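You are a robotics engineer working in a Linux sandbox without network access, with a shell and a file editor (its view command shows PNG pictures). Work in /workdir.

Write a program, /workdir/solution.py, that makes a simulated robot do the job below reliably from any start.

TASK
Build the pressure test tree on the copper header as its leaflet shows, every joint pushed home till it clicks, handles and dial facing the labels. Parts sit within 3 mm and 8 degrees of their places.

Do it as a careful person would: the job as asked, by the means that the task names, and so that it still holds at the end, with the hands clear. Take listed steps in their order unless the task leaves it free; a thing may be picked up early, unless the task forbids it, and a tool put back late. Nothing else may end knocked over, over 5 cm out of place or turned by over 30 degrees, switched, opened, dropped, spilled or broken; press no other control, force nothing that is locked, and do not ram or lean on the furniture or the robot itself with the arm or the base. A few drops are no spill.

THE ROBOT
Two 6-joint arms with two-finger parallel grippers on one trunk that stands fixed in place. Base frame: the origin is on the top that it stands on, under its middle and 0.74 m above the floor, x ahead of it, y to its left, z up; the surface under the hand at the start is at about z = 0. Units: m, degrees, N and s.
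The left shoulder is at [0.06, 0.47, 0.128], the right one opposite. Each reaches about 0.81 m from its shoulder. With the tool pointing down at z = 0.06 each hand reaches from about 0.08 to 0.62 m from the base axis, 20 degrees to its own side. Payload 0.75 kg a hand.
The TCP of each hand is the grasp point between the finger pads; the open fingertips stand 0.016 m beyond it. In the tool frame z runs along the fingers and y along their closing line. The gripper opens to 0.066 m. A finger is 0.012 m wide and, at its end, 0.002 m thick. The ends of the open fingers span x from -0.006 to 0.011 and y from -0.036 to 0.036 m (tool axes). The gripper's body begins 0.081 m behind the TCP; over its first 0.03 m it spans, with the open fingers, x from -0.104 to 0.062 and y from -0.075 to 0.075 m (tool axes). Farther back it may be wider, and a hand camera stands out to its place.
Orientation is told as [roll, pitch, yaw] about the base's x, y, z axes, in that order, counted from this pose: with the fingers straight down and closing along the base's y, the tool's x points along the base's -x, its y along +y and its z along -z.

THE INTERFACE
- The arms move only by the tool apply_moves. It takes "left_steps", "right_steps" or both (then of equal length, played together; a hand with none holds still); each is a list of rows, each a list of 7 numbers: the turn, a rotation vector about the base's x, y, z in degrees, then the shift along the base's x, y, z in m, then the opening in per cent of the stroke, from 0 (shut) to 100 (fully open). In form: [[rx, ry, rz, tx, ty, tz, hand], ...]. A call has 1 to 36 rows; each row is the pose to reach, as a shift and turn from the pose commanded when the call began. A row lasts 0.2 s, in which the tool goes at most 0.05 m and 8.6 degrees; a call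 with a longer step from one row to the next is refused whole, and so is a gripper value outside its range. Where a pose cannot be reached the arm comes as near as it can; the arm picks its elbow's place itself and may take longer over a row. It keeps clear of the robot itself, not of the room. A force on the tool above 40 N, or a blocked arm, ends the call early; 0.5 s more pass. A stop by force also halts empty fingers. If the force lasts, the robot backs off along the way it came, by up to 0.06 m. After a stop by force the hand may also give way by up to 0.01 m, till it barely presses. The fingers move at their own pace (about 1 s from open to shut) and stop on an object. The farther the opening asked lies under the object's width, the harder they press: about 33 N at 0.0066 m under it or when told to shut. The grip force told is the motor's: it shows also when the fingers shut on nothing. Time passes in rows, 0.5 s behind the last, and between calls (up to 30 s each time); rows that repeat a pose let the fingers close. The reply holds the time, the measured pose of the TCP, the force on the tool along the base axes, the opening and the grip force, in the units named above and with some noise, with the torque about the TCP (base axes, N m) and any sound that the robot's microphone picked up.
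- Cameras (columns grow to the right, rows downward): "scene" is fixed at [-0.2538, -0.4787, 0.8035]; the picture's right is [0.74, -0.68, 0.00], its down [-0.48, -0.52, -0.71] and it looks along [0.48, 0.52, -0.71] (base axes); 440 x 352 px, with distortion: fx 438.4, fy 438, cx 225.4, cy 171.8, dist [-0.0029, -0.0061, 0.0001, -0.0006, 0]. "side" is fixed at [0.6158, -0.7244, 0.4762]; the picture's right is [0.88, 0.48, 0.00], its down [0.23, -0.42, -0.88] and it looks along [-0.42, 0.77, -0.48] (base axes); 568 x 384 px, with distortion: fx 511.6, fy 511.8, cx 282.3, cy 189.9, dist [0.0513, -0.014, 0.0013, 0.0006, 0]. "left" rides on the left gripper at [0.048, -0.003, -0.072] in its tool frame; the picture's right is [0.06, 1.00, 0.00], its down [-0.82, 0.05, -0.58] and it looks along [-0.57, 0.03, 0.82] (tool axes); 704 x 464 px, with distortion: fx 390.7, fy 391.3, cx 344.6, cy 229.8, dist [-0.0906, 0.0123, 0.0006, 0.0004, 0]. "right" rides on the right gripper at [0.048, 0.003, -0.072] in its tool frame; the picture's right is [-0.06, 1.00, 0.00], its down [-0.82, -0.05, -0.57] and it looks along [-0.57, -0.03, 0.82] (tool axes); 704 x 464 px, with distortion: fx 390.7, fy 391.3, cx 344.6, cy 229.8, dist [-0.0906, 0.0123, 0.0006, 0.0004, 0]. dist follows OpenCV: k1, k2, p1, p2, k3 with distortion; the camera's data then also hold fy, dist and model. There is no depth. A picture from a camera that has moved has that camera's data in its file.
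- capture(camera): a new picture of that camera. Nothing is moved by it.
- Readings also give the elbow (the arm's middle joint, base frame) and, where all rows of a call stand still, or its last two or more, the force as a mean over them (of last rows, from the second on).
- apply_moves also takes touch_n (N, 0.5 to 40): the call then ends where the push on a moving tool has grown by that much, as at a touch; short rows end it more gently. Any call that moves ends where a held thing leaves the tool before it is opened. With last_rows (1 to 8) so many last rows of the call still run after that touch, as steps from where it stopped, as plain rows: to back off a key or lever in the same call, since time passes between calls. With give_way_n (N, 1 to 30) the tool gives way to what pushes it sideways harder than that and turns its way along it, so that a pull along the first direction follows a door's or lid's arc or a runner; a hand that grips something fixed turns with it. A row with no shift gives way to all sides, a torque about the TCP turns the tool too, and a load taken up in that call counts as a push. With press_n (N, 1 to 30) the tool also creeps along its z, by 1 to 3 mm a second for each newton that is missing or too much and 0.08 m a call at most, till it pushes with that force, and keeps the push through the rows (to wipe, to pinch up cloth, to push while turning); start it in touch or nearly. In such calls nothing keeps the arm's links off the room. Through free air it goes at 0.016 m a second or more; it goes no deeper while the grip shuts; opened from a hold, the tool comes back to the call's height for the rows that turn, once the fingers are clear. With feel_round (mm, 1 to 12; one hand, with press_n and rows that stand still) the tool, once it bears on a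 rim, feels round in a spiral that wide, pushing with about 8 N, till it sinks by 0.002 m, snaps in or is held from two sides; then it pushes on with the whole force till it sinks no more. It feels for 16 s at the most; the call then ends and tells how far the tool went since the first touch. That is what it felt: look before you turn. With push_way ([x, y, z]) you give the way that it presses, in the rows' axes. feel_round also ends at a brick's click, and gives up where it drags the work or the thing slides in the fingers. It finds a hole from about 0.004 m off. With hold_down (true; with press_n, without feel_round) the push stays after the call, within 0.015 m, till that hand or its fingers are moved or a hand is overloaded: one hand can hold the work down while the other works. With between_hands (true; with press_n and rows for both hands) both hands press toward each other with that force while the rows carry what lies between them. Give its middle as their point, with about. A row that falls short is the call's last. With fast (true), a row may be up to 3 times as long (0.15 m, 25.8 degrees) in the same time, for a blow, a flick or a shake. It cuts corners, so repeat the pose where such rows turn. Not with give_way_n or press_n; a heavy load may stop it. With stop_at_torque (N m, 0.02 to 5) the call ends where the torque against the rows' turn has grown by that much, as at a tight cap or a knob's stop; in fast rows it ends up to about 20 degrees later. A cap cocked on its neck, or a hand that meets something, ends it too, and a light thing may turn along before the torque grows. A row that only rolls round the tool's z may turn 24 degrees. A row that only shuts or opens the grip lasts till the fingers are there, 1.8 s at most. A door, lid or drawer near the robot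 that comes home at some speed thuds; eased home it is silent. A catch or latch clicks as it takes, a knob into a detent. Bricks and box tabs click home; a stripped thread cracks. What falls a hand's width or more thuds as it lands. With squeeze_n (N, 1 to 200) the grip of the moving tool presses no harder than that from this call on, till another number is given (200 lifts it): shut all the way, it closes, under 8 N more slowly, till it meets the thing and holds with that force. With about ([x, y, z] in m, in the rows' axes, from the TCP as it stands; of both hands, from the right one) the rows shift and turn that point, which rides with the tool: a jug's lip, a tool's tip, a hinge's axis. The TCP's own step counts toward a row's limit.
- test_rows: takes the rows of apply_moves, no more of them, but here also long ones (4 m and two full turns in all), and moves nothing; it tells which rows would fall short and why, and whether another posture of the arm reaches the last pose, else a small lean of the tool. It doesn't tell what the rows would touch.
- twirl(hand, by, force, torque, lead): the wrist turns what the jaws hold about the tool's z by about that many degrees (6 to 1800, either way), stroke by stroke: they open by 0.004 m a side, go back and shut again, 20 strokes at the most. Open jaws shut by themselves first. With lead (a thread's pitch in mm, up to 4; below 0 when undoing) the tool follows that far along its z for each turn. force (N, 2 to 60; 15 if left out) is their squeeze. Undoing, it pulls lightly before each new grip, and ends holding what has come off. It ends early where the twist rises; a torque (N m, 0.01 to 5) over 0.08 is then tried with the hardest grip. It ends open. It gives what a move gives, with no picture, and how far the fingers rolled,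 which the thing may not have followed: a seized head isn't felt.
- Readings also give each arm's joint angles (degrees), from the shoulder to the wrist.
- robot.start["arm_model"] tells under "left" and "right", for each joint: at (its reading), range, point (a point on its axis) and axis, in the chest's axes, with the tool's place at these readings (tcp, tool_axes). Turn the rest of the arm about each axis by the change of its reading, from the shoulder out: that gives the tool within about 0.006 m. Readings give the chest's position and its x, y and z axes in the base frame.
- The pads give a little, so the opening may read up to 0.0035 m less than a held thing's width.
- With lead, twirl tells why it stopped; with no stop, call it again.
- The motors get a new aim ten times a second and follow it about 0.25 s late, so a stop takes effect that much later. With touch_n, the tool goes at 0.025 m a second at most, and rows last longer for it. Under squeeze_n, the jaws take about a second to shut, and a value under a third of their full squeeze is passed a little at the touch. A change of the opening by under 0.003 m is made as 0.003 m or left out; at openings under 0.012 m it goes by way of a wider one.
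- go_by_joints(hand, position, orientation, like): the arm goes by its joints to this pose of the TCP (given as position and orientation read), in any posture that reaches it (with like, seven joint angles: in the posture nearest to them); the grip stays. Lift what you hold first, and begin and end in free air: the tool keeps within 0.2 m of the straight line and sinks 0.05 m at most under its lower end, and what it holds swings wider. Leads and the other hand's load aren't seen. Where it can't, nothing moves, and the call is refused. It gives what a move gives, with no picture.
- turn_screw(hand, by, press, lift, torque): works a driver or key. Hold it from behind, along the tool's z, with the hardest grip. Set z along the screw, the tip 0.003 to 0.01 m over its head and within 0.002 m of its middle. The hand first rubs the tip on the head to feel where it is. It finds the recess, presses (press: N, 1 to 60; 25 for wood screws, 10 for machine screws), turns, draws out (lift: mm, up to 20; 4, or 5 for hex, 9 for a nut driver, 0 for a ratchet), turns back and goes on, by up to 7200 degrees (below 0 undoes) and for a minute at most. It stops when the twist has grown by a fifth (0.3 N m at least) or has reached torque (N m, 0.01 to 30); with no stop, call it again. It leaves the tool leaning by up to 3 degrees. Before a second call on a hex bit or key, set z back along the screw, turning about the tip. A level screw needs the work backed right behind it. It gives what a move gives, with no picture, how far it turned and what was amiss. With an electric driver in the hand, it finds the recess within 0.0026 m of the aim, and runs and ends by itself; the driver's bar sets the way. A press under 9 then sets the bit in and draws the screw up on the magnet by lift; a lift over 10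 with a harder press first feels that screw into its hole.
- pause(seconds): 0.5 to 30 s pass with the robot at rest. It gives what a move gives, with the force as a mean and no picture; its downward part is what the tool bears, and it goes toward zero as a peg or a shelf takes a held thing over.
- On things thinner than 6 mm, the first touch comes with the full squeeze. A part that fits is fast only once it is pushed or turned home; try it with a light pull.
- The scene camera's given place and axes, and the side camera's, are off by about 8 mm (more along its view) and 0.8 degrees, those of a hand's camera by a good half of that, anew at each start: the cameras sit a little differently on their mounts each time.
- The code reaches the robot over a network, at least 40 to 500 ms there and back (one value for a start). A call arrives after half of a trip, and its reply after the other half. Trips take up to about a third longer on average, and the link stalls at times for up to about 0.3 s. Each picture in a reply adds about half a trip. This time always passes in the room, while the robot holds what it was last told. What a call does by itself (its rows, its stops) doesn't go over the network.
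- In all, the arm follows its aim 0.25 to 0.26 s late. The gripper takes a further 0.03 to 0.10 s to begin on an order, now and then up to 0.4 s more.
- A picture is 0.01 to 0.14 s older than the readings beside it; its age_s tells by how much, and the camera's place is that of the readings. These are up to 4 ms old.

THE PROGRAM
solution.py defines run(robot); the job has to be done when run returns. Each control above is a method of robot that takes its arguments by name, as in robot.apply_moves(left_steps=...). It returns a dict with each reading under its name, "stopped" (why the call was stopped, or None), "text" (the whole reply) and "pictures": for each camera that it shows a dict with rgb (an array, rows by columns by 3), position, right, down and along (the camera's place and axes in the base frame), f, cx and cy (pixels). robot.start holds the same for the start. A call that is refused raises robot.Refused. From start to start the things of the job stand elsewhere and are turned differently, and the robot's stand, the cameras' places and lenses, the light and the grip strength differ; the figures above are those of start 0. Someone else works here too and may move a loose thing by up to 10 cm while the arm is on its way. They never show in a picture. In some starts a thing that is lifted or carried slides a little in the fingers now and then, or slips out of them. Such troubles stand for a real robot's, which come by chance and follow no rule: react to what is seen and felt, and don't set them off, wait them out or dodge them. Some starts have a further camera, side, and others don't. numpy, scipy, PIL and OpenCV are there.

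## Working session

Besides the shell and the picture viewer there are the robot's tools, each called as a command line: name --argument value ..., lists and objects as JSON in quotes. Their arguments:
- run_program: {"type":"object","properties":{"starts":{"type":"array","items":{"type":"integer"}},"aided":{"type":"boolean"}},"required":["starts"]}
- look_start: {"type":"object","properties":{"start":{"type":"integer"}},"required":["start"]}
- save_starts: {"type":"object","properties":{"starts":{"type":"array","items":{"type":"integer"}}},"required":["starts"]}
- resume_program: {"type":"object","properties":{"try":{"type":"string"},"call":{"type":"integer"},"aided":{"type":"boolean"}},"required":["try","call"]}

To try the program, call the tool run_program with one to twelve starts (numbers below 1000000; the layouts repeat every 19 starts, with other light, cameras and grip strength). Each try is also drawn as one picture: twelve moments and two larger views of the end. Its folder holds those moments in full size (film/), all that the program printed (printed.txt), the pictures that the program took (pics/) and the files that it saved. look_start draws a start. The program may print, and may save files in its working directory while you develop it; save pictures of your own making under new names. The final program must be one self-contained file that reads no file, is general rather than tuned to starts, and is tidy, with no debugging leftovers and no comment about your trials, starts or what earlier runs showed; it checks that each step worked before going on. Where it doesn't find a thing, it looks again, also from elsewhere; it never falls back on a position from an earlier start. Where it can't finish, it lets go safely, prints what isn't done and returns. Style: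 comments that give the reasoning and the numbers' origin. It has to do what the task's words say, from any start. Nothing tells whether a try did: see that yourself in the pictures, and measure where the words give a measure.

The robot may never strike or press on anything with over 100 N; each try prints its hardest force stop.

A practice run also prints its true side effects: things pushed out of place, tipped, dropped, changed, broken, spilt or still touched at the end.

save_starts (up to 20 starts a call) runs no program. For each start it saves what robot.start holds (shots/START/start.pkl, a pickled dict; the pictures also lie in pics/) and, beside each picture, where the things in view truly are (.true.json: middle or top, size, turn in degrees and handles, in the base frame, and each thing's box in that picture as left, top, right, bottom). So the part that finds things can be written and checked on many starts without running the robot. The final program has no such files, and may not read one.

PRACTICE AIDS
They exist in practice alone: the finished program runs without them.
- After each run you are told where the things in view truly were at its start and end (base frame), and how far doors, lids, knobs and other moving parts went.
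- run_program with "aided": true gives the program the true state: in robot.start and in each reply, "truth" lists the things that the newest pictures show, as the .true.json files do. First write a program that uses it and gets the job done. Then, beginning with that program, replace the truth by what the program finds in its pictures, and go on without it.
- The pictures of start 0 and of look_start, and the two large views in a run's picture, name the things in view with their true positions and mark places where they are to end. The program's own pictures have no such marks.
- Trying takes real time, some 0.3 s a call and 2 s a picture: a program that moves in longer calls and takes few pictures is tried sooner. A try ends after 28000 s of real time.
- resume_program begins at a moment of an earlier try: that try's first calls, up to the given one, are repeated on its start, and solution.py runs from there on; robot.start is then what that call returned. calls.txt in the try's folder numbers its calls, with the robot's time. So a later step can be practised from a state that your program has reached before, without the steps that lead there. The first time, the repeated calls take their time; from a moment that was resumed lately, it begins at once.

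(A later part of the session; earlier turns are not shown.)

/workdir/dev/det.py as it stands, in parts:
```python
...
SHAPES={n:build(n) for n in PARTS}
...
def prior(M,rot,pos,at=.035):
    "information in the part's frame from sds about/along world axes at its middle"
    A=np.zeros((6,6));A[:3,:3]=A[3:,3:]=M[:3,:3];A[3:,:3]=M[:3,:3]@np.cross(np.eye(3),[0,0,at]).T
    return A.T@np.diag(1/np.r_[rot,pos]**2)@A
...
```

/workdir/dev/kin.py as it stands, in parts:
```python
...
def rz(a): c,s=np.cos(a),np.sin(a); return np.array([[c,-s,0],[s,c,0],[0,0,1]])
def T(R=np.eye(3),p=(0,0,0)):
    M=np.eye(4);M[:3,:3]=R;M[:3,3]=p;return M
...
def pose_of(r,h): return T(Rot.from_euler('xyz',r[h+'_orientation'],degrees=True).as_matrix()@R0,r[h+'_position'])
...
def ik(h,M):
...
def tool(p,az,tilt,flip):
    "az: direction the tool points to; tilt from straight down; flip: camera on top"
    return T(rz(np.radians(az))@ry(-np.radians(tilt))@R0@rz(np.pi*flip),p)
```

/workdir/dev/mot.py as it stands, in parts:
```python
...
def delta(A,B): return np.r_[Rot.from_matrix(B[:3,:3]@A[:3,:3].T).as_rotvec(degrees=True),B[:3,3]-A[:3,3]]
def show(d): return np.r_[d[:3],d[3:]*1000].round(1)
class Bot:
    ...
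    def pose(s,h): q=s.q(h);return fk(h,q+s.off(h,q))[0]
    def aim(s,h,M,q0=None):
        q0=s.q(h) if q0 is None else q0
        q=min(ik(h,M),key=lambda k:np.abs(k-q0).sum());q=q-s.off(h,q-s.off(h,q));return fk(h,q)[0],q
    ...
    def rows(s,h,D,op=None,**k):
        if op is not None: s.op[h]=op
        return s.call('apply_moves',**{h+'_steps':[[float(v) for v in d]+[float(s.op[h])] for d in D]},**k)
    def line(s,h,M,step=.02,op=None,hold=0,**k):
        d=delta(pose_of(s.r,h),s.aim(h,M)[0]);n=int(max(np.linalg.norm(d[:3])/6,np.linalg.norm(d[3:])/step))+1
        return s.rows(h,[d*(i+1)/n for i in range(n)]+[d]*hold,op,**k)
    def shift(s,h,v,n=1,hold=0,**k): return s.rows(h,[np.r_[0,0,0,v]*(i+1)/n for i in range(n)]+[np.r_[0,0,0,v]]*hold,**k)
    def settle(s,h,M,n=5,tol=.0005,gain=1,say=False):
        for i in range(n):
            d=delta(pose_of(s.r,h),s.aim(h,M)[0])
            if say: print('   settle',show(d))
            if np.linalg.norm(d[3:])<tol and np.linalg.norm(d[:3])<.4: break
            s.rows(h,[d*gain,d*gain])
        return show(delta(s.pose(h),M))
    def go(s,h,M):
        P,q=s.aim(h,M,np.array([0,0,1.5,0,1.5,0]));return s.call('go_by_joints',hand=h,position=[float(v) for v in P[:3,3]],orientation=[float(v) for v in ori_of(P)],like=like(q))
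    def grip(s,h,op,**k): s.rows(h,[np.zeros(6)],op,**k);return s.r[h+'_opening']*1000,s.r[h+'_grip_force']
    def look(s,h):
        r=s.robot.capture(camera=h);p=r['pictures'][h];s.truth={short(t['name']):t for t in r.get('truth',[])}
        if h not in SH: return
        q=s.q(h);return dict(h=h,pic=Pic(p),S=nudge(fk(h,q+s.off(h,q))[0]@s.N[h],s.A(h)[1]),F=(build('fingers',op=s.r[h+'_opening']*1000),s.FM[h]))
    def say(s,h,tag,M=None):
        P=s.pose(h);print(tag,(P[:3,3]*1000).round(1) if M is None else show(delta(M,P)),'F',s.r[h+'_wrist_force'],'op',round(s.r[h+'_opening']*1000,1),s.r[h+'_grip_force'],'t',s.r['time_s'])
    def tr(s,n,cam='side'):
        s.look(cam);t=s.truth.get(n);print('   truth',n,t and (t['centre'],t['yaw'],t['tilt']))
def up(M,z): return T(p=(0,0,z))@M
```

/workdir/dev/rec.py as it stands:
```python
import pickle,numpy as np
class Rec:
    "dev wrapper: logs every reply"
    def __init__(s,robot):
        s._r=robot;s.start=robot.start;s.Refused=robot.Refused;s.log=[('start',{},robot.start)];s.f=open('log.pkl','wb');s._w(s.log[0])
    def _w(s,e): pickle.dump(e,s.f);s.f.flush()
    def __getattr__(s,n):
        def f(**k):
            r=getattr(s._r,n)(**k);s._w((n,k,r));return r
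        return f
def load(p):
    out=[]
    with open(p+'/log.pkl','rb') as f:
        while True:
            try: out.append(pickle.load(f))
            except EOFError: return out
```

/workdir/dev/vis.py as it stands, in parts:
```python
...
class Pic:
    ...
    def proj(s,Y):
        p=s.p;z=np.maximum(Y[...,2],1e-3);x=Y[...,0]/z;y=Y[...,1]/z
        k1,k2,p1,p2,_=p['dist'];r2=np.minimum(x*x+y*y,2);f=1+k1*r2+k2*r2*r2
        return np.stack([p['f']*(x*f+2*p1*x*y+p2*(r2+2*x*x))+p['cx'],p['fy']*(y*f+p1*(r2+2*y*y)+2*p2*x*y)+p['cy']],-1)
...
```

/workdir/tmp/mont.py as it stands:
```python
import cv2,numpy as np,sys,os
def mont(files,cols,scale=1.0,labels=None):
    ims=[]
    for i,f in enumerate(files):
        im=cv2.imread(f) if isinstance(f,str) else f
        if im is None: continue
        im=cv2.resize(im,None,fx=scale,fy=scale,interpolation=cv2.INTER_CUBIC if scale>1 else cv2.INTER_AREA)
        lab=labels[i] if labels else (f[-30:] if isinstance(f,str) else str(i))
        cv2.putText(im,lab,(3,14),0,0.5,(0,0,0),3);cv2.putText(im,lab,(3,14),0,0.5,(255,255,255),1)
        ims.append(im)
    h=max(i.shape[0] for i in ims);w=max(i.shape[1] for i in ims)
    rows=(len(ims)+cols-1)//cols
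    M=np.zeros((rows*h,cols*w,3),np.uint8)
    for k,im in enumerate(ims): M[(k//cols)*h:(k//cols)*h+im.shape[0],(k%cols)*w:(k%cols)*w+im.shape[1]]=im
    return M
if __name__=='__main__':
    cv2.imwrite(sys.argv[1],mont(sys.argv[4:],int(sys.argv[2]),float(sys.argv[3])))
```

```bash
cd /workdir; cat > solution.py <<'E'
import sys; sys.path.insert(0,'/workdir/dev')
from mot import *
def run(robot):
    b=Bot(robot,'005_start0');h='right';out=[]
    b.go('left',tool([.30,.47,.25],0,0,0))
    for M in (tool([.30,-.15,.16],20,10,0),tool([.30,0,.2],50,75,1),tool([.2,-.3,.12],20,0,0)):
        b.go(h,M);C,q0=b.aim(h,M,np.array([0,0,1.5,0,1.5,0]));log=[(q0,b.q(h),b.r[h+'_wrist_force'])]
        seq=np.r_[np.arange(1,9),np.arange(7,-9,-1),np.arange(-7,5),4,4,4,8,8,0,0,16,0,-16,0,1,2,3]*np.radians(1)
        for a in seq:
            q=q0+a*np.array([.15,.15,.15,.4,.4,.4]);C2=fk(h,q)[0];d=delta(C,C2);C=C2
            b.rows(h,[d/2,d,d]);log.append((q,b.q(h),b.r[h+'_wrist_force']))
        out.append(log)
    pickle.dump(out,open('hyst.pkl','wb'))
    print(b.r['text'])
E
```

```text
(no output)
```

run_program --starts '[0]' --aided true

```text
start 0: the program ran to its end; ended at 232 s after 154 calls; force stops 0; side effects: none; picture: runs/009_start0/film.png
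truly, at the start (base frame, m): red riser pipe middle [0.29, -0.192, 0.036], turned -90.0 degrees; red push-fit valve middle [0.185, 0.131, 0.017], turned 128.0 degrees; hammer arrestor middle [0.436, -0.226, 0.013], turned -33.0 degrees; blue riser pipe middle [0.22, -0.192, 0.036], turned -90.0 degrees; blue push-fit valve middle [0.146, 0.156, 0.017], turned 13.0 degrees; test gauge middle [0.09, -0.117, 0.011], turned 146.0 degrees; white riser pipe middle [0.36, -0.192, 0.036], turned -90.0 degrees; white push-fit valve middle [0.124, -0.061, 0.021], turned -158.0 degrees; air fill nipple middle [0.394, -0.055, 0.011], turned 58.0 degrees; pressure test tree leaflet middle [0.566, 0.058, 0.133], turned -88.0 degrees; shower trim plate middle [0.285, -0.48, 0.017], turned -90.0 degrees; shower lever middle [0.43, -0.488, 0.018], turned 180.0 degrees
truly, at the end (base frame, m): red riser pipe middle [0.29, -0.192, 0.036], turned -90.0 degrees; red push-fit valve middle [0.185, 0.131, 0.017], turned 128.0 degrees; hammer arrestor middle [0.436, -0.226, 0.013], turned -33.0 degrees; blue riser pipe middle [0.22, -0.192, 0.036], turned -90.0 degrees; blue push-fit valve middle [0.146, 0.156, 0.017], turned 13.0 degrees; test gauge middle [0.09, -0.117, 0.011], turned 146.0 degrees; white riser pipe middle [0.36, -0.192, 0.036], turned -90.0 degrees; white push-fit valve middle [0.124, -0.061, 0.021], turned -158.0 degrees; air fill nipple middle [0.394, -0.055, 0.011], turned 58.0 degrees; shower trim plate middle [0.285, -0.48, 0.017], turned -90.0 degrees; shower lever middle [0.43, -0.488, 0.018], turned 180.0 degrees
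time_s: 231.4
left_position: [0.2946, 0.4675, 0.2471]
left_orientation: [-1.6, 2.2, 3.3]
left_wrist_force: [0.1, 1.3, 0.7]
left_wrist_torque: [-0.04, -0.02, -0.01]
left_opening: 0.0661
left_grip_force: 0.1
left_joint angles: [-0.9, -22.1, 0.0, 108.6, 1.7, 95.6, 2.5]
left_elbow: [0.0031, 0.469, 0.4279]
right_position: [0.1919, -0.3011, 0.1159]
right_orientation: [-0.7, 1.8, 22.7]
right_wrist_force: [-0.5, 1.1, 0.3]
right_wrist_torque: [0.01, -0.11, 0.0]
right_opening: 0.0661
right_grip_force: 0.0
right_joint angles: [51.8, -21.9, 0.0, 134.1, 0.3, 69.8, 28.9]
right_elbow: [0.0248, -0.515, 0.429]
right joints allow a turn about the tool's z of: [140.0, -200.0]
chest position: [0.0, -0.0, 0.128]
chest axes: [[1.0, 0.0, 0.0], [0.0, 1.0, 0.0], [0.0, 0.0, 1.0]]
```

```bash
cd /workdir; python - <<'E'
import pickle,numpy as np,glob,cv2
out=pickle.load(open(sorted(glob.glob('runs/*/hyst.pkl'))[-1],'rb'))
np.set_printoptions(precision=2,suppress=True,linewidth=170)
im=np.full((900,1800,3),255,'u1')
for i,log in enumerate(out):
    c=np.degrees([l[0] for l in log]);q=np.degrees([l[1] for l in log]);print(c[0])
    for j in range(6):
        s=[100,100,100,40,40,40][j]*.55;P=np.c_[150+300*j+(c[:,j]-c[0,j])*s,150+300*i-(q[:,j]-c[0,j])*s].astype(int)
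        cv2.line(im,(300*j,300*i+300),(300*j+300,300*i),(200,200,200));cv2.polylines(im,[P],False,(255,0,0))
        for p in P: cv2.circle(im,tuple(map(int,p)),2,(0,0,255),-1)
    e=c-q;print('first',e[0],'max',e.max(0),'min',e.min(0))
    if i==0: print(e[[6,7,8,22,23,24,34,35,36,37,38,39,40,41,42,43,44,45,46,47,48,49,50]])
cv2.imwrite('tmp/m1.png',im)
E
```

```text
[56.6   3.81 99.12 -7.25 69.08 35.04]
first [ 0.05 -0.25  0.05 -0.17 -0.41 -0.1 ] max [ 0.26 -0.05  0.14  0.3   0.45  0.38] min [-0.37 -1.67 -0.9  -0.46 -0.59 -0.41]
[[ 0.14 -0.19 -0.21  0.03  0.27  0.38]
 [ 0.01 -0.21 -0.43  0.1   0.16 -0.  ]
 [ 0.1  -0.16 -0.27  0.05  0.21  0.09]
 [-0.09 -1.55 -0.47 -0.19 -0.38 -0.01]
 [ 0.05 -1.6  -0.48 -0.24 -0.13  0.22]
 [-0.07 -1.48 -0.42 -0.25 -0.05  0.01]
 [-0.06 -0.21 -0.19 -0.12  0.1   0.11]
 [ 0.01 -0.07 -0.25  0.26  0.22  0.03]
 [ 0.09 -0.17 -0.13  0.16  0.11  0.03]
 [ 0.12 -0.21 -0.13  0.09  0.08  0.08]
 [ 0.05 -0.25 -0.18  0.19  0.1  -0.03]
 [ 0.07 -0.28 -0.16  0.12  0.04  0.02]
 [ 0.19 -0.34  0.09 -0.02 -0.05  0.21]
 [ 0.2  -0.35  0.03 -0.08 -0.05  0.24]
 [-0.09 -1.58 -0.63 -0.33 -0.32 -0.25]
 [-0.03 -1.51 -0.57 -0.37 -0.31 -0.17]
 [ 0.09 -0.31  0.14 -0.02  0.18  0.35]
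 [-0.1  -1.21 -0.78 -0.27 -0.59 -0.16]
 [-0.   -1.39 -0.9  -0.46 -0.24  0.01]
 [-0.37 -0.41  0.    0.3  -0.14 -0.41]
 [-0.2  -0.36 -0.17  0.18  0.16 -0.32]
 [-0.06 -0.31 -0.24 -0.09  0.1   0.09]
 [-0.16 -0.4  -0.05 -0.03  0.06 -0.24]]
[  70.74    6.67  117.34 -132.11   26.35  -43.13]
first [ 0.13 -0.26 -0.12 -0.27 -0.01 -0.37] max [ 0.36 -0.11  0.1   1.08  0.62  1.  ] min [-0.29 -1.65 -1.05 -1.26 -0.24 -1.11]
[ 51.07 -22.4  133.61  -0.98  68.8   27.69]
first [-0.24 -0.67 -0.17  0.27  0.24  0.01] max [0.28 0.19 0.4  0.39 0.56 0.41] min [-0.6  -0.89 -0.96 -0.47 -0.86 -0.9 ]
```

View /workdir/tmp/m1.png

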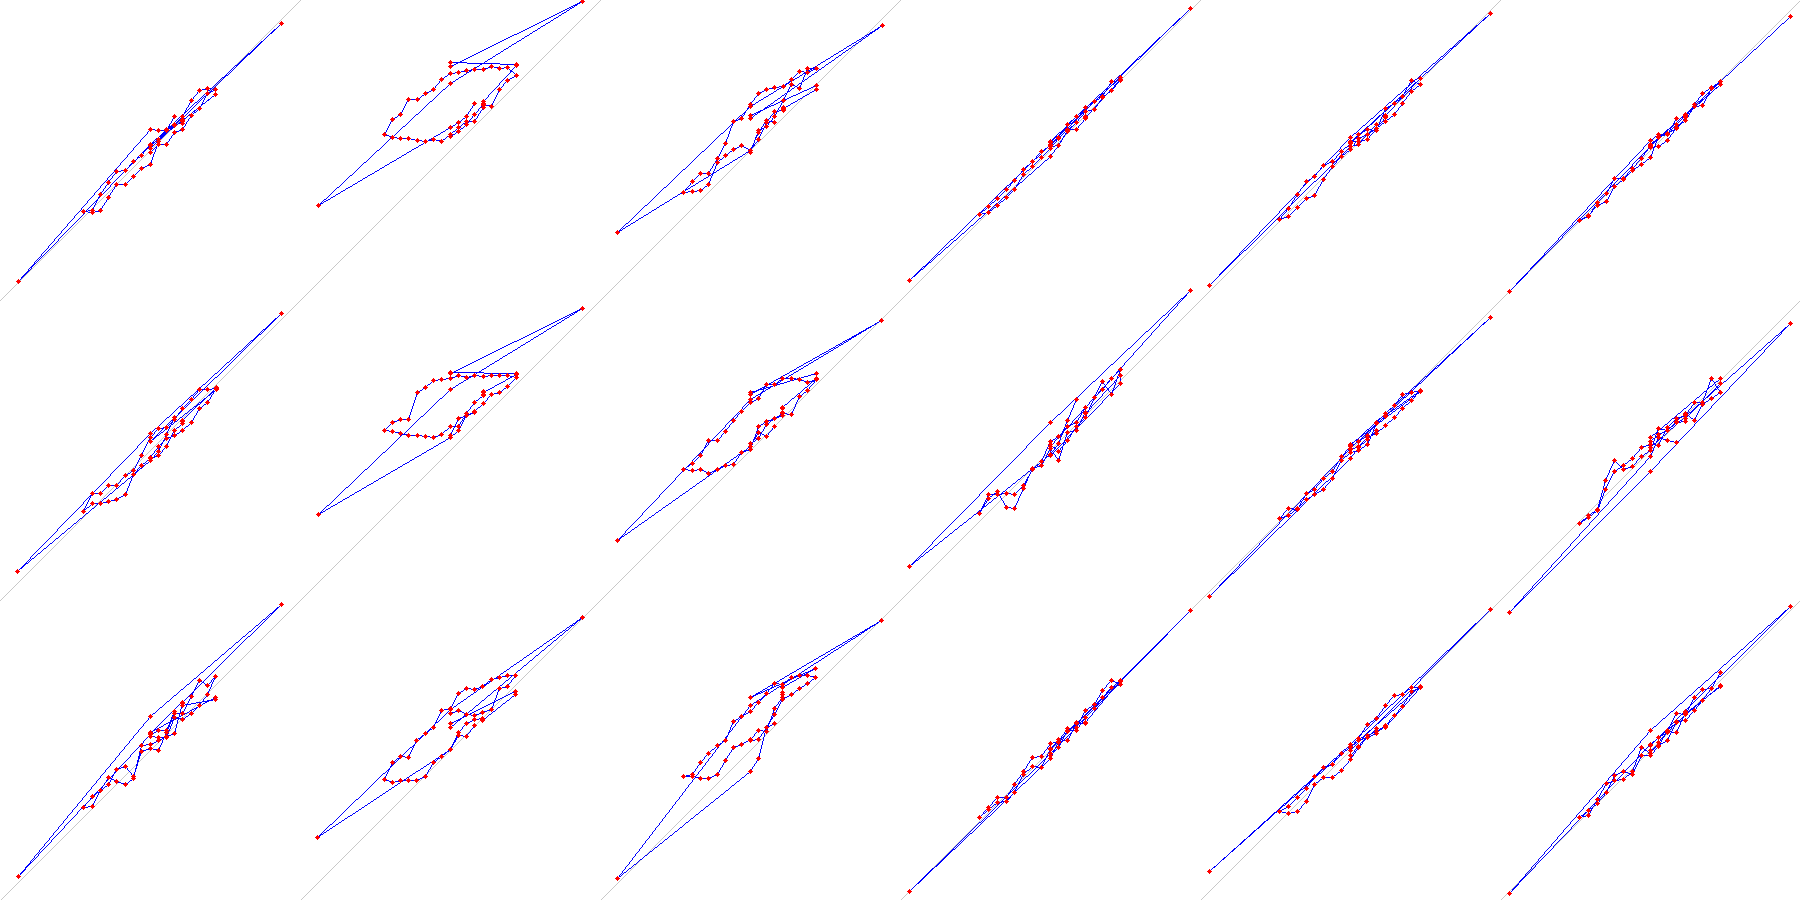

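```bash
cd /workdir; cat > solution.py <<'E'
import sys; sys.path.insert(0,'/workdir/dev')
from mot import *
def run(robot):
    b=Bot(robot,'005_start0');h='right'
    b.go('left',tool([.30,.47,.25],0,0,0))
    n='white pipe';P=T(p=(.36,-.192,0))
    G=tool([.36,-.192,.062],45,0,0)
    b.go(h,up(G,.06))
    v=b.look(h);Z,L,q,N=fit(v['pic'],[(SHAPES[n],inv(v['S'])@P),v['F']],0,prior(P,[.01,.01,.2],[.006,.006,.002]));P=v['S']@Z;print('pipe',P[:3,3]*1000,P[:3,2],q,N)
    G[:2,3]=P[:2,3];b.grip(h,55)
    b.line(h,G);print(b.settle(h,G,4,.001,.7,say=True));b.look(h)
    print('grip',b.grip(h,0));b.say(h,'gripped',G);b.look(h);b.tr(n)
    b.line(h,up(G,.09),.01);b.say(h,'lifted');b.tr(n)
    I=inv(G)@P
    v=b.look(h);Z,L,q,N=fit(v['pic'],[(SHAPES[n],inv(v['S'])@b.pose(h)@I),v['F']],0,prior(P,[.05,.05,.2],[.002,.002,.002],.06));I2=inv(b.pose(h))@v['S']@Z;print('in hand',show(delta(I,I2)),q,N);I=I2
    S=b.H@T(p=(0,-.085,.0671));S[:3,:3]=np.eye(3);Tg=S@inv(I)
    b.line(h,up(Tg,.025));print(b.settle(h,up(Tg,.015),2,say=True))
    v=b.look(h);Z,L,q,N=fit(v['pic'],[(HEADER,inv(v['S'])@b.H),v['F'],(SHAPES[n],inv(v['S'])@b.pose(h)@I)],0,np.diag(1/np.array([.005]*3+[.003]*3)**2));print('hdr',show(delta(b.H,v['S']@Z)),q,N)
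    b.line(h,up(Tg,.006));print(b.settle(h,up(Tg,.004),4,.001,.7,say=True));b.look(h)
    for i in range(16):
        b.shift(h,[0,0,-.004],2,2);b.say(h,'push',Tg);print([l for l in b.r['text'].split('\n') if 'sound' in l or 'hear' in l],[k for k in b.r if k not in robot.start])
        if b.r['stopped']: break
        if i%3==2: b.tr(n)
    b.tr(n);b.look(h)
E
```

```text
(no output)
```

run_program --starts '[0]' --aided true

```text
start 0: the program ran to its end; ended at 59 s after 46 calls; force stops 0; side effects: tt riser return is still touched; picture: runs/010_start0/film.png
truly, at the start (base frame, m): red riser pipe middle [0.29, -0.192, 0.036], turned -90.0 degrees; red push-fit valve middle [0.185, 0.131, 0.017], turned 128.0 degrees; hammer arrestor middle [0.436, -0.226, 0.013], turned -33.0 degrees; blue riser pipe middle [0.22, -0.192, 0.036], turned -90.0 degrees; blue push-fit valve middle [0.146, 0.156, 0.017], turned 13.0 degrees; test gauge middle [0.09, -0.117, 0.011], turned 146.0 degrees; white riser pipe middle [0.36, -0.192, 0.036], turned -90.0 degrees; white push-fit valve middle [0.124, -0.061, 0.021], turned -158.0 degrees; air fill nipple middle [0.394, -0.055, 0.011], turned 58.0 degrees; pressure test tree leaflet middle [0.566, 0.058, 0.133], turned -88.0 degrees; shower trim plate middle [0.285, -0.48, 0.017], turned -90.0 degrees; shower lever middle [0.43, -0.488, 0.018], turned 180.0 degrees
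truly, at the end (base frame, m): red riser pipe middle [0.29, -0.192, 0.036], turned -90.0 degrees; red push-fit valve middle [0.185, 0.131, 0.017], turned 128.0 degrees; hammer arrestor middle [0.436, -0.226, 0.013], turned -33.0 degrees; blue riser pipe middle [0.22, -0.192, 0.036], turned -90.0 degrees; blue push-fit valve middle [0.146, 0.156, 0.017], turned 13.0 degrees; test gauge middle [0.09, -0.117, 0.011], turned 146.0 degrees; white riser pipe middle [0.3, -0.085, 0.083], turned -91.0 degrees; white push-fit valve middle [0.124, -0.061, 0.021], turned -158.0 degrees; air fill nipple middle [0.394, -0.055, 0.011], turned 58.0 degrees; pressure test tree leaflet middle [0.566, 0.058, 0.133], turned -88.0 degrees; shower trim plate middle [0.285, -0.48, 0.017], turned -90.0 degrees
force', 'right_mean force', "right joints allow a turn about the tool's z of"]
push [  0.   -0.   -0.1  -0.2  -0.4 -15.8] F [0.5, 0.8, 1.7] op 14.5 33.4 t 37.2
[] ['left_mean force', 'right_mean force', "right joints allow a turn about the tool's z of"]
push [ -0.1   0.   -0.1   0.1   0.2 -19.8] F [0.7, 0.4, 1.5] op 14.5 33.1 t 38.9
[] ['left_mean force', 'right_mean force', "right joints allow a turn about the tool's z of"]
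   truth white pipe ([0.301, -0.085, 0.085], -91.0, 1)
push [ -0.1   0.   -0.1   0.1   0.3 -20.3] F [-1.6, -2.2, 13.6] op 14.5 33.2 t 41.0
[] ['left_mean force', 'right_mean force', "right joints allow a turn about the tool's z of"]
push [  0.4  -0.2  -0.1   0.6   0.9 -20.5] F [-2.0, -3.2, 14.9] op 14.5 33.1 t 42.7
[] ['left_mean force', 'right_mean force', "right joints allow a turn about the tool's z of"]
push [  0.7  -0.5  -0.1   0.6   0.9 -20.6] F [-3.7, -5.3, 19.7] op 14.5 32.5 t 44.4
[] ['left_mean force', 'right_mean force', "right joints allow a turn about the tool's z of"]
   truth white pipe ([0.301, -0.084, 0.084], -91.0, 2)
push [  0.7  -0.5  -0.1   0.6   0.9 -20.7] F [-5.3, -8.0, 26.3] op 14.5 32.6 t 46.5
[] ['left_mean force', 'right_mean force', "right joints allow a turn about the tool's z of"]
push [  1.1  -0.8  -0.1   0.8   1.2 -21.4] F [-6.0, -8.4, 28.1] op 14.5 32.9 t 48.2
[] ['left_mean force', 'right_mean force', "right joints allow a turn about the tool's z of"]
push [  1.4  -0.9  -0.1   0.9   1.4 -24. ] F [-4.0, -7.8, 28.5] op 14.5 33.2 t 49.9
['heard: snap'] ['left_mean force', 'right_mean force', "right joints allow a turn about the tool's z of", 'heard']
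   truth white pipe ([0.3, -0.085, 0.083], -91.0, 1)
push [  1.6  -1.1  -0.2   1.3   1.5 -25.6] F [-5.1, -8.8, 28.8] op 14.5 33.1 t 52.0
[] ['left_mean force', 'right_mean force', "right joints allow a turn about the tool's z of"]
push [  1.9  -1.2  -0.3   2.    2.2 -27.8] F [-6.4, -8.2, 29.4] op 14.5 32.9 t 53.7
[] ['left_mean force', 'right_mean force', "right joints allow a turn about the tool's z of"]
push [  2.2  -1.5  -0.3   2.5   2.6 -30.1] F [-5.3, -8.8, 32.1] op 14.5 33.2 t 55.4
[] ['left_mean force', 'right_mean force', "right joints allow a turn about the tool's z of"]
   truth white pipe ([0.3, -0.085, 0.083], -91.0, 1)
push [  2.4  -1.7  -0.3   3.1   3.2 -32.2] F [-4.1, -7.1, 31.2] op 14.5 33.0 t 57.6
[] ['left_mean force', 'right_mean force', "right joints allow a turn about the tool's z of"]
   truth white pipe ([0.3, -0.085, 0.083], -91.0, 1)
```

```bash
cd /workdir; grep -v "^\[\]" runs/010_start0/printed.txt | head -30; ls runs/010_start0/pics | grep png | tr '\n' ' '; cat runs/010_start0/calls.txt | tail -8;  python tmp/mont.py tmp/m1.png 3 0.8 $(ls runs/010_start0/pics/*_right.png | tail -7 | sed 3d)
```

```text
pipe [ 360.27 -191.84   -0.76] [-0.  0.  1.] 0.6335261389462047 79
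   settle [ 0.1  0.2  0.  -1.5  1.2 -1. ]
   settle [ 0.1  0.2 -0.1  0.1 -0.1  1.2]
   settle [-0.  -0.2 -0.2  1.4 -1.1  1.2]
   settle [-0.  -0.2 -0.2  0.5  0.1  1.4]
[ 0.1 -0.3 -0.2  1.2  0.9  1.5]
grip (14.5, 33.0)
gripped [-0.4  0.2  0.2 -0.8 -1.3 -1.5] F [0.6, -0.3, 1.2] op 14.5 33.0 t 15.1
   truth white pipe ([0.36, -0.192, 0.036], -90.0, 1)
lifted [ 360.9 -191.6  141.6] F [0.3, 0.2, -1.4] op 14.5 33.3 t 19.1
   truth white pipe ([0.361, -0.19, 0.117], -91.0, 2)
in hand [ 0.4 -3.3 -0.  -4.5  0.5 -1.2] 0.6495875152318258 103
   settle [ -1.1   1.1   0.2   0.5  -0.1 -19.5]
   settle [-0.1  0.1  0.2  0.4 -2.1 -3.1]
[ 0.1 -0.1 -0.2  0.4 -0.6 -0.2]
hdr [-0.   0.   0.  -1.  -0.1  0.7] 0.837392680756517 343
   settle [-0.   0.  -0.3  0.  -0.  -4.5]
   settle [ 0.1 -0.   0.  -0.7  0.3 -0.5]
[ 0.1 -0.   0.  -0.7  0.3 -0.5]
push [-0.2  0.  -0.1  0.3 -1.  -0.2] F [-0.8, -0.2, 0.9] op 14.5 32.7 t 30.1
push [ 0.  -0.  -0.  -0.  -0.1 -3.7] F [0.2, 0.7, 1.6] op 14.5 33.1 t 31.7
push [-0.1  0.  -0.1 -0.  -0.1 -8.7] F [1.0, 0.7, 1.1] op 14.5 32.5 t 33.4
   truth white pipe ([0.3, -0.085, 0.096], -91.0, 1)
push [ -0.1   0.   -0.1  -0.1   0.  -13.2] F [0.3, 1.4, 0.8] op 14.5 33.0 t 35.5
push [  0.   -0.   -0.1  -0.2  -0.4 -15.8] F [0.5, 0.8, 1.7] op 14.5 33.4 t 37.2
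push [ -0.1   0.   -0.1   0.1   0.2 -19.8] F [0.7, 0.4, 1.5] op 14.5 33.1 t 38.9
   truth white pipe ([0.301, -0.085, 0.085], -91.0, 1)
push [ -0.1   0.   -0.1   0.1   0.3 -20.3] F [-1.6, -2.2, 13.6] op 14.5 33.2 t 41.0
push [  0.4  -0.2  -0.1   0.6   0.9 -20.5] F [-2.0, -3.2, 14.9] op 14.5 33.1 t 42.7
push [  0.7  -0.5  -0.1   0.6   0.9 -20.6] F [-3.7, -5.3, 19.7] op 14.5 32.5 t 44.4
000_left.png 000_right.png 000_scene.png 000_side.png 003_right.png 012_right.png 014_right.png 015_side.png 018_side.png 019_right.png 024_right.png 027_right.png 032_side.png 037_side.png 042_side.png 047_side.png 052_side.png 055_side.png 056_right.png 39 50.2 s capture
40 52.0 s apply_moves
41 53.7 s apply_moves
42 55.4 s apply_moves
43 55.8 s capture
44 57.6 s apply_moves
45 58.0 s capture
46 58.6 s capture
```

View /workdir/tmp/m1.png

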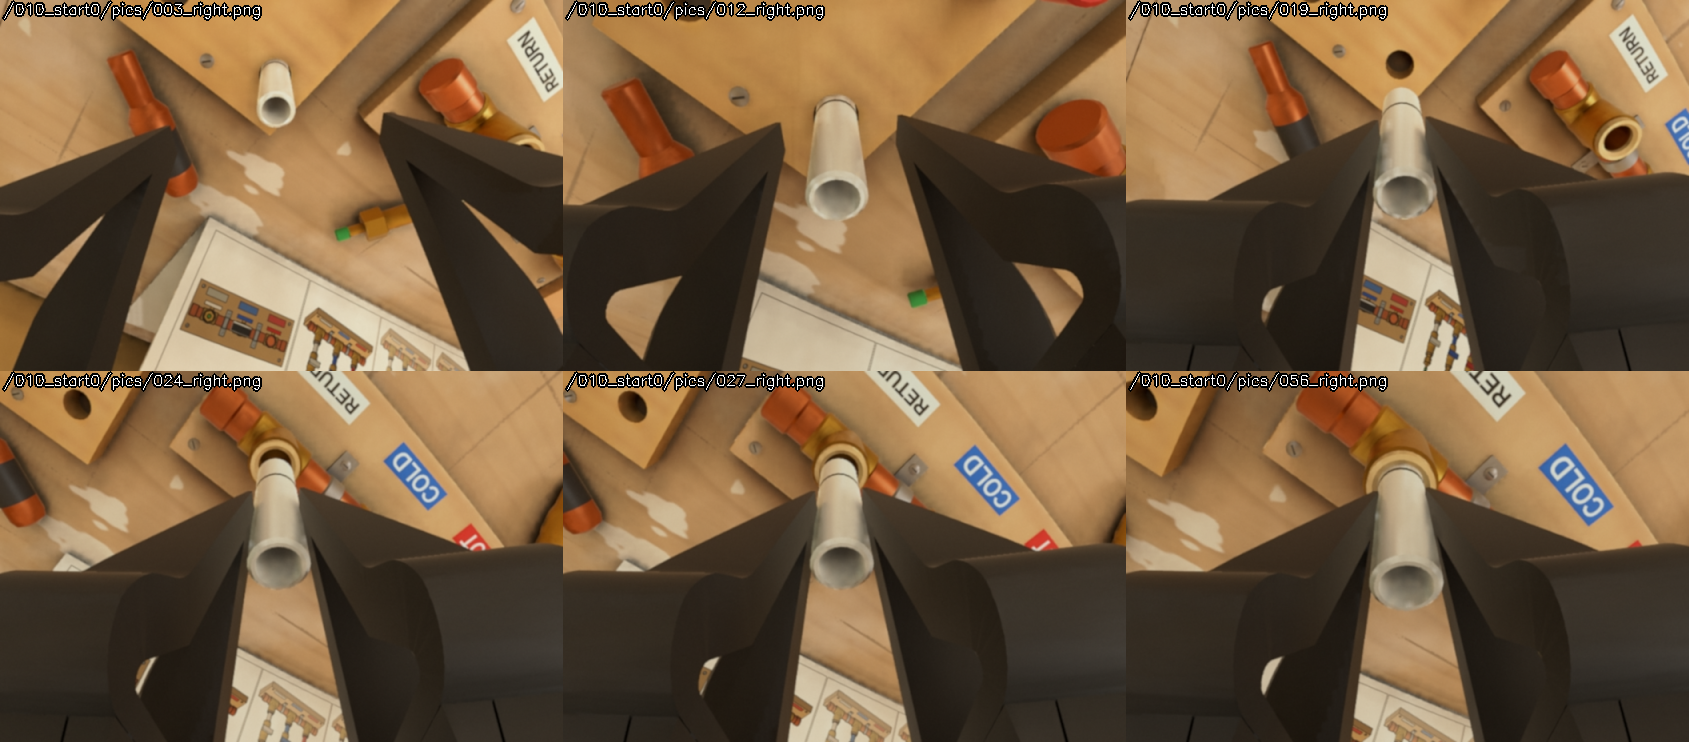

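```bash
cd /workdir
cat > solution.py <<'E'
import sys; sys.path.insert(0,'/workdir/dev')
from mot import *
def run(robot):
    b=Bot(robot,'005_start0');out=[]
    b.go('left',tool([.30,.47,.25],0,0,0))
    b.grip('right',45)
    for roll in (0,90,170,-90):
        M=tool([.25,-.02,.15],75,88,0)@T(rz(np.radians(roll)))
        b.go('right',M)
        for L in (tool([.25,-.03,.42],-75,62,1),):
            if roll==0: b.go('left',L)
            v=b.look('left');out.append((v['pic'].p,v['S'],b.pose('right'),b.q('right'),b.r['right_opening']))
        b.look('side');b.look('scene')
    pickle.dump(out,open('g.pkl','wb'))
E
python - <<'E'
import sys; sys.path.insert(0,'/workdir/dev')
from kin import *
print([np.degrees(q).round() for q in ik('left',tool([.25,-.03,.42],-75,62,1))])
for roll in (0,90,170,-90): print([np.degrees(q).round() for q in ik('right',tool([.25,-.02,.15],75,88,0)@T(rz(np.radians(roll))))])
E
```

```text
[array([ 66.,   3.,  70.,  11.,  46., 168.]), array([  66.,    3.,   70., -169.,  -46.,  -12.])]
[array([  62.,   13.,  133.,  164.,   55., -171.]), array([ 62.,  13., 133., -16., -55.,   9.])]
[array([ 62.,  13., 133., 164.,  55., -81.]), array([ 62.,  13., 133., -16., -55.,  99.])]
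[array([ 62.,  13., 133., 164.,  55.,  -1.])]
[array([ 62.,  13., 133., 164.,  55.,  99.]), array([ 62.,  13., 133., -16., -55., -81.])]
```

run_program --starts '[0]' --aided true

```text
start 0: the program ran to its end; ended at 30 s after 19 calls; force stops 0; side effects: none; picture: runs/011_start0/film.png
truly, at the start (base frame, m): red riser pipe middle [0.29, -0.192, 0.036], turned -90.0 degrees; red push-fit valve middle [0.185, 0.131, 0.017], turned 128.0 degrees; hammer arrestor middle [0.436, -0.226, 0.013], turned -33.0 degrees; blue riser pipe middle [0.22, -0.192, 0.036], turned -90.0 degrees; blue push-fit valve middle [0.146, 0.156, 0.017], turned 13.0 degrees; test gauge middle [0.09, -0.117, 0.011], turned 146.0 degrees; white riser pipe middle [0.36, -0.192, 0.036], turned -90.0 degrees; white push-fit valve middle [0.124, -0.061, 0.021], turned -158.0 degrees; air fill nipple middle [0.394, -0.055, 0.011], turned 58.0 degrees; pressure test tree leaflet middle [0.566, 0.058, 0.133], turned -88.0 degrees; shower trim plate middle [0.285, -0.48, 0.017], turned -90.0 degrees; shower lever middle [0.43, -0.488, 0.018], turned 180.0 degrees
truly, at the end (base frame, m): red riser pipe middle [0.29, -0.192, 0.036], turned -90.0 degrees; red push-fit valve middle [0.185, 0.131, 0.017], turned 128.0 degrees; hammer arrestor middle [0.436, -0.226, 0.013], turned -33.0 degrees; blue riser pipe middle [0.22, -0.192, 0.036], turned -90.0 degrees; blue push-fit valve middle [0.146, 0.156, 0.017], turned 13.0 degrees; test gauge middle [0.09, -0.117, 0.011], turned 146.0 degrees; white riser pipe middle [0.36, -0.192, 0.036], turned -90.0 degrees; white push-fit valve middle [0.124, -0.061, 0.021], turned -158.0 degrees; air fill nipple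 middle [0.394, -0.055, 0.011], turned 58.0 degrees; pressure test tree leaflet middle [0.566, 0.058, 0.133], turned -88.0 degrees
```

```bash
cd /workdir; cat > tmp/t7.py <<'E'
import sys,pickle,glob; sys.path.insert(0,'dev');sys.path.insert(0,'tmp')
from det import *
from mont import mont
out=pickle.load(open(sorted(glob.glob('runs/*/g.pkl'))[-1],'rb'));ims=[]
for k,(p,S,M,q,op) in enumerate(out):
    pic=Pic(p);Z=inv(S)@M
    # rectified onto the tool plane facing the camera
    ax=1 if k%2==0 else 0;s=3
    z,a=np.meshgrid(np.arange(-260,40,1/s),np.arange(-125,125,1/s));P=np.zeros(z.shape+(3,));P[...,2]=z*MM;P[...,ax]=a*MM
    im=pic.at(pic.proj(P@Z[:3,:3].T+Z[:3,3]),p['rgb'][:,:,::-1].copy());im=(255*(im/255.)**.55).astype('u1')
    for t in range(-260,40,20): cv2.line(im,((t+260)*s,0),((t+260)*s,10**4),(0,255,255),1);cv2.putText(im,str(t),((t+260)*s,30),0,.4,(0,0,255))
    for t in range(-120,125,20): cv2.line(im,(0,(t+125)*s),(10**4,(t+125)*s),(0,255,255),1);cv2.putText(im,str(t),(0,(t+125)*s),0,.4,(0,0,255))
    ims.append(im);print(inv(Z)[:3,3]*1000)
cv2.imwrite('tmp/m1.png',mont(ims,2,1))
E
python tmp/t7.py
```

```text
[-333.9     8.3     5.04]
[  6.39 335.39   3.76]
[330.62  51.57   3.9 ]
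[  -9.61 -335.82    3.17]
```

View /workdir/tmp/m1.png

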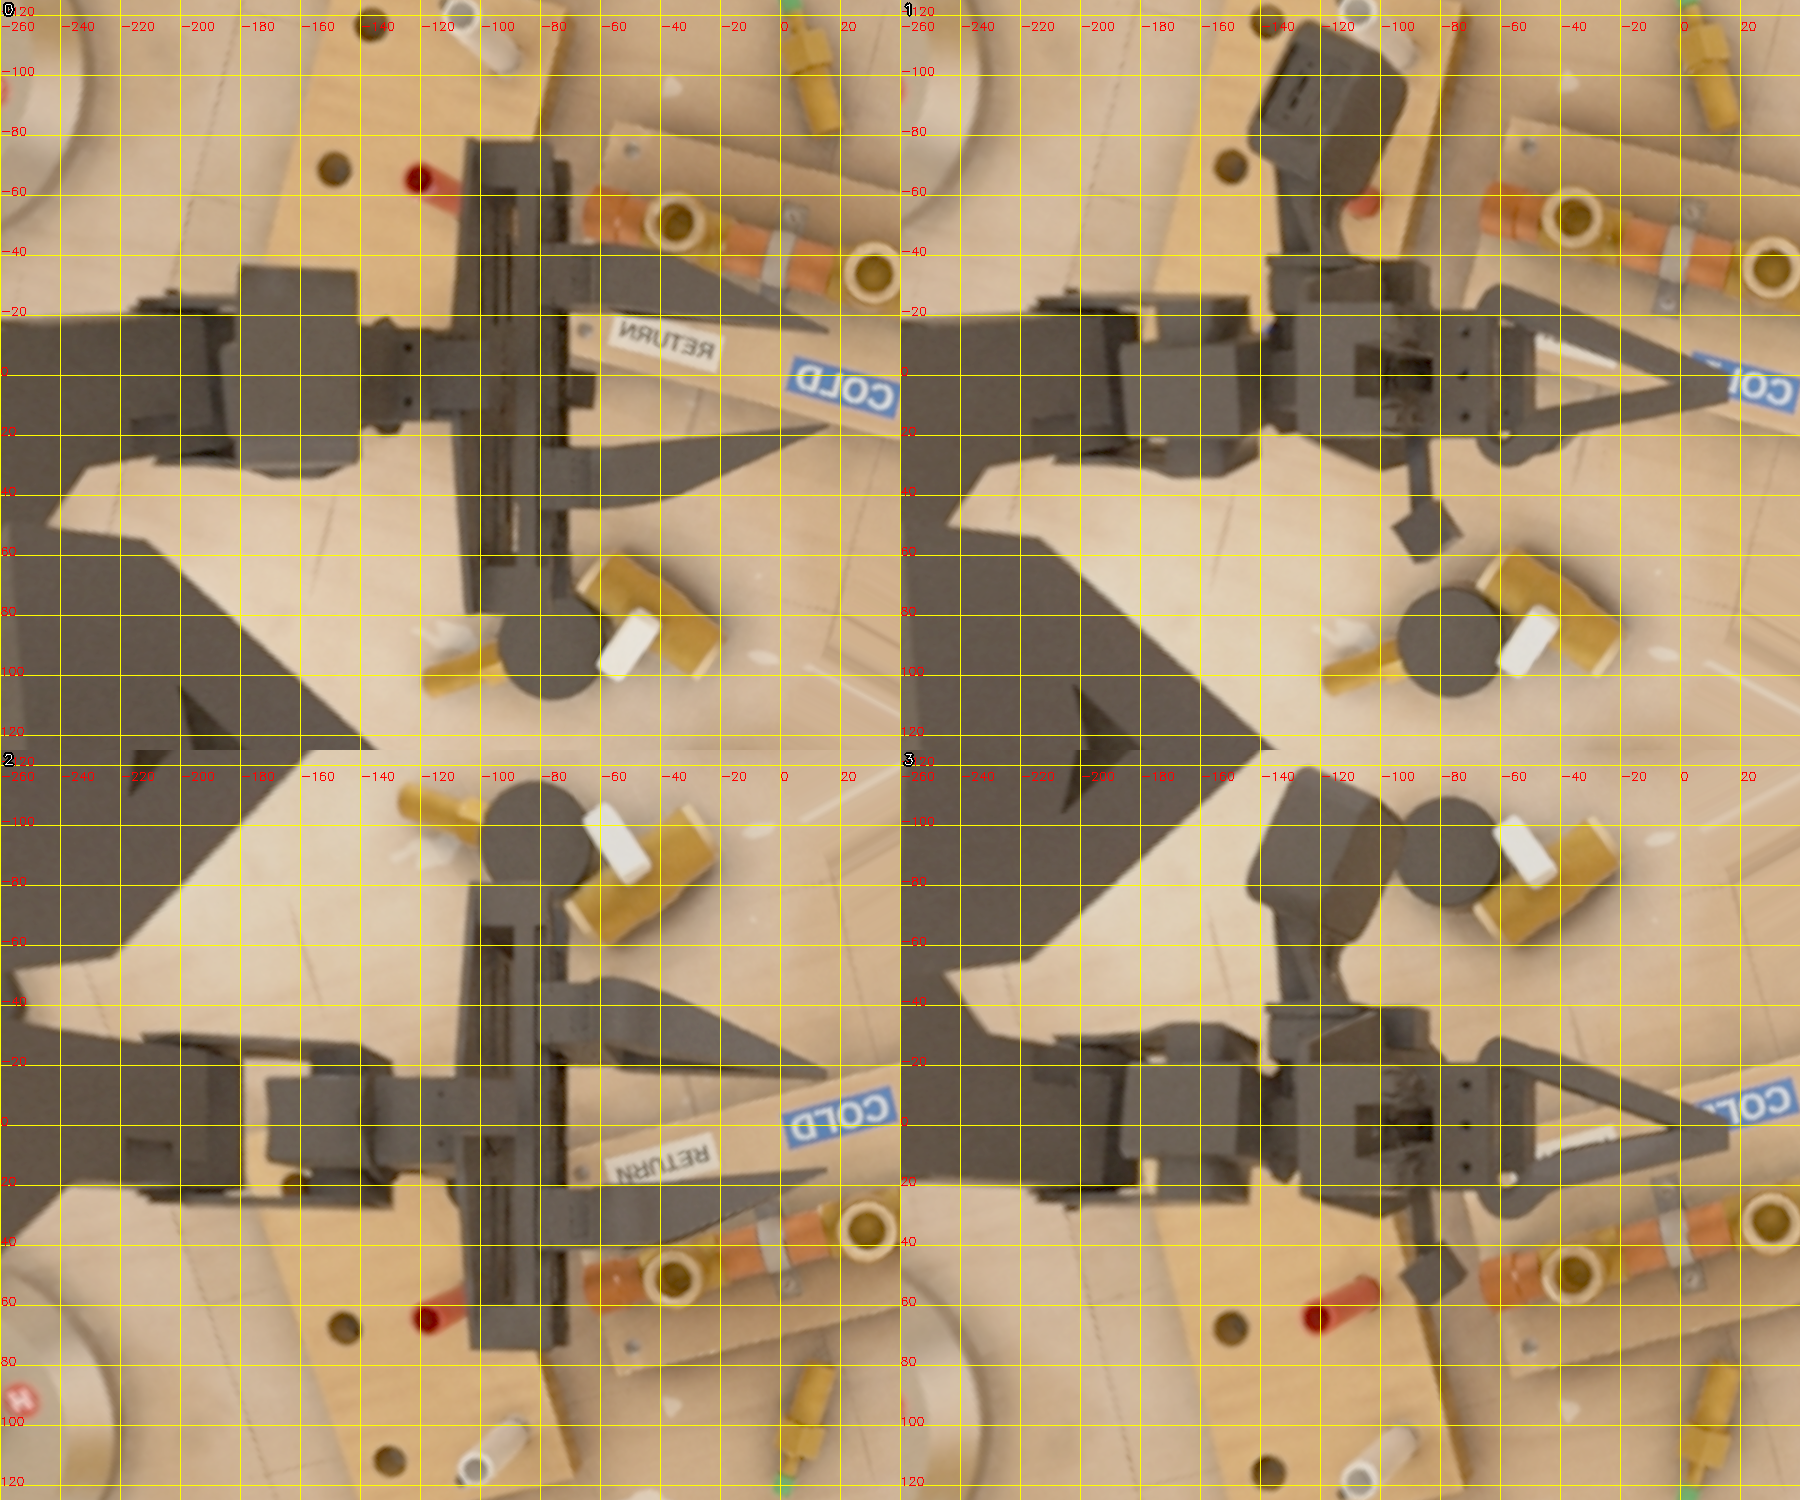

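```bash
cd /workdir
cat >> dev/mot.py <<'E'
def inhand(b,h,n,I,rot=.06,pos=.003):
    v=b.look(h);P=b.pose(h)@I;Z,L,q,N=fit(v['pic'],[(SHAPES[n],inv(v['S'])@P),v['F']],0,prior(P,[rot]*3,[pos]*3,.04),(16,12,8,5,3,3));I2=inv(b.pose(h))@v['S']@Z
    print('   in hand',show(delta(I,I2)),round(q,2),N);return I2
def locate(b,h,n,P,rot=(.1,.1,.15),pos=(.006,.006,.003)):
    v=b.look(h);Z,L,q,N=fit(v['pic'],[(SHAPES[n],inv(v['S'])@P),v['F']],0,prior(P,rot,pos));P2=v['S']@Z;print('   located',n,show(delta(P,P2)),round(q,2),N);return P2
def descend(b,h,M,zs,gain=.7):
    for z in zs:
        d=delta(pose_of(b.r,h),b.aim(h,up(M,z))[0]);d[:5]*=gain;b.rows(h,[d/2,d,d])
    return show(delta(M,b.pose(h)))
E
cat > solution.py <<'E'
import sys; sys.path.insert(0,'/workdir/dev')
from mot import *
def run(robot):
    b=Bot(robot,'005_start0');h='right'
    b.go('left',tool([.30,.47,.25],0,0,0))
    n='white pipe';P=T(p=(.36,-.192,0))
    G=tool([.36,-.192,.062],45,0,0)
    b.go(h,up(G,.06));P=locate(b,h,n,P,(.01,.01,.1))
    G[:2,3]=P[:2,3];b.grip(h,55)
    descend(b,h,G,[.03,.012,.005,0]);b.grip(h,0);I=inv(b.pose(h))@P
    b.line(h,up(G,.1),.01);I=inhand(b,h,n,I)
    S=T(p=b.H[:3]@[0,-.085,.0671,1])
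    b.line(h,up(S@inv(I),.04))
    for dx,dy in((1.5,0),(0,2.5),(-3.5,0),(0,-4.5)):
        Tg=T(p=(dx*MM,dy*MM,0))@S@inv(I);print('try',dx,dy,descend(b,h,Tg,[.015,.01,.006,.003]))
        for i in range(4):
            b.shift(h,[0,0,-.004],2,1);b.say(h,'  push',S@inv(I))
        b.line(h,up(Tg,.03),.01);I=inhand(b,h,n,I)
    Tg=T(p=(.003,.002,0))@S@inv(I);print('feel',descend(b,h,Tg,[.015,.01,.006,.003]));b.verbose=True
    b.rows(h,[np.zeros(6)]*3,press_n=8,feel_round=6,push_way=[0,0,-1]);b.verbose=False;b.say(h,'felt',S@inv(I));b.tr(n)
    b.grip(h,50);b.tr(n);b.line(h,up(b.pose(h),.07),.01);b.tr(n);b.grip(h,0)
    Tg=tool(S[:3,3]+[0,0,.054+.016],45,0,0)@T(p=(-.004,0,0));print('press',descend(b,h,Tg,[.015,.01,.006,.003]));b.look(h)
    for i in range(10):
        b.shift(h,[0,0,-.004],2,1);b.say(h,'  push '+str(b.r.get('heard')),Tg)
        if b.r.get('heard') or b.r['stopped']: break
    b.tr(n);b.look(h);b.shift(h,[0,0,.06],6);b.tr(n);b.grip(h,50)
    G=tool(S[:3,3]+[0,0,.045],45,0,0);descend(b,h,G,[.03,.012,.005,0]);b.grip(h,0)
    b.rows(h,[[0,0,5*i,0,0,0] for i in range(1,7)]);b.say(h,'turned',G);print(b.r['right_wrist_torque']);b.tr(n);b.grip(h,50);b.line(h,up(G,.07),.01)
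E
```

```text
(no output)
```

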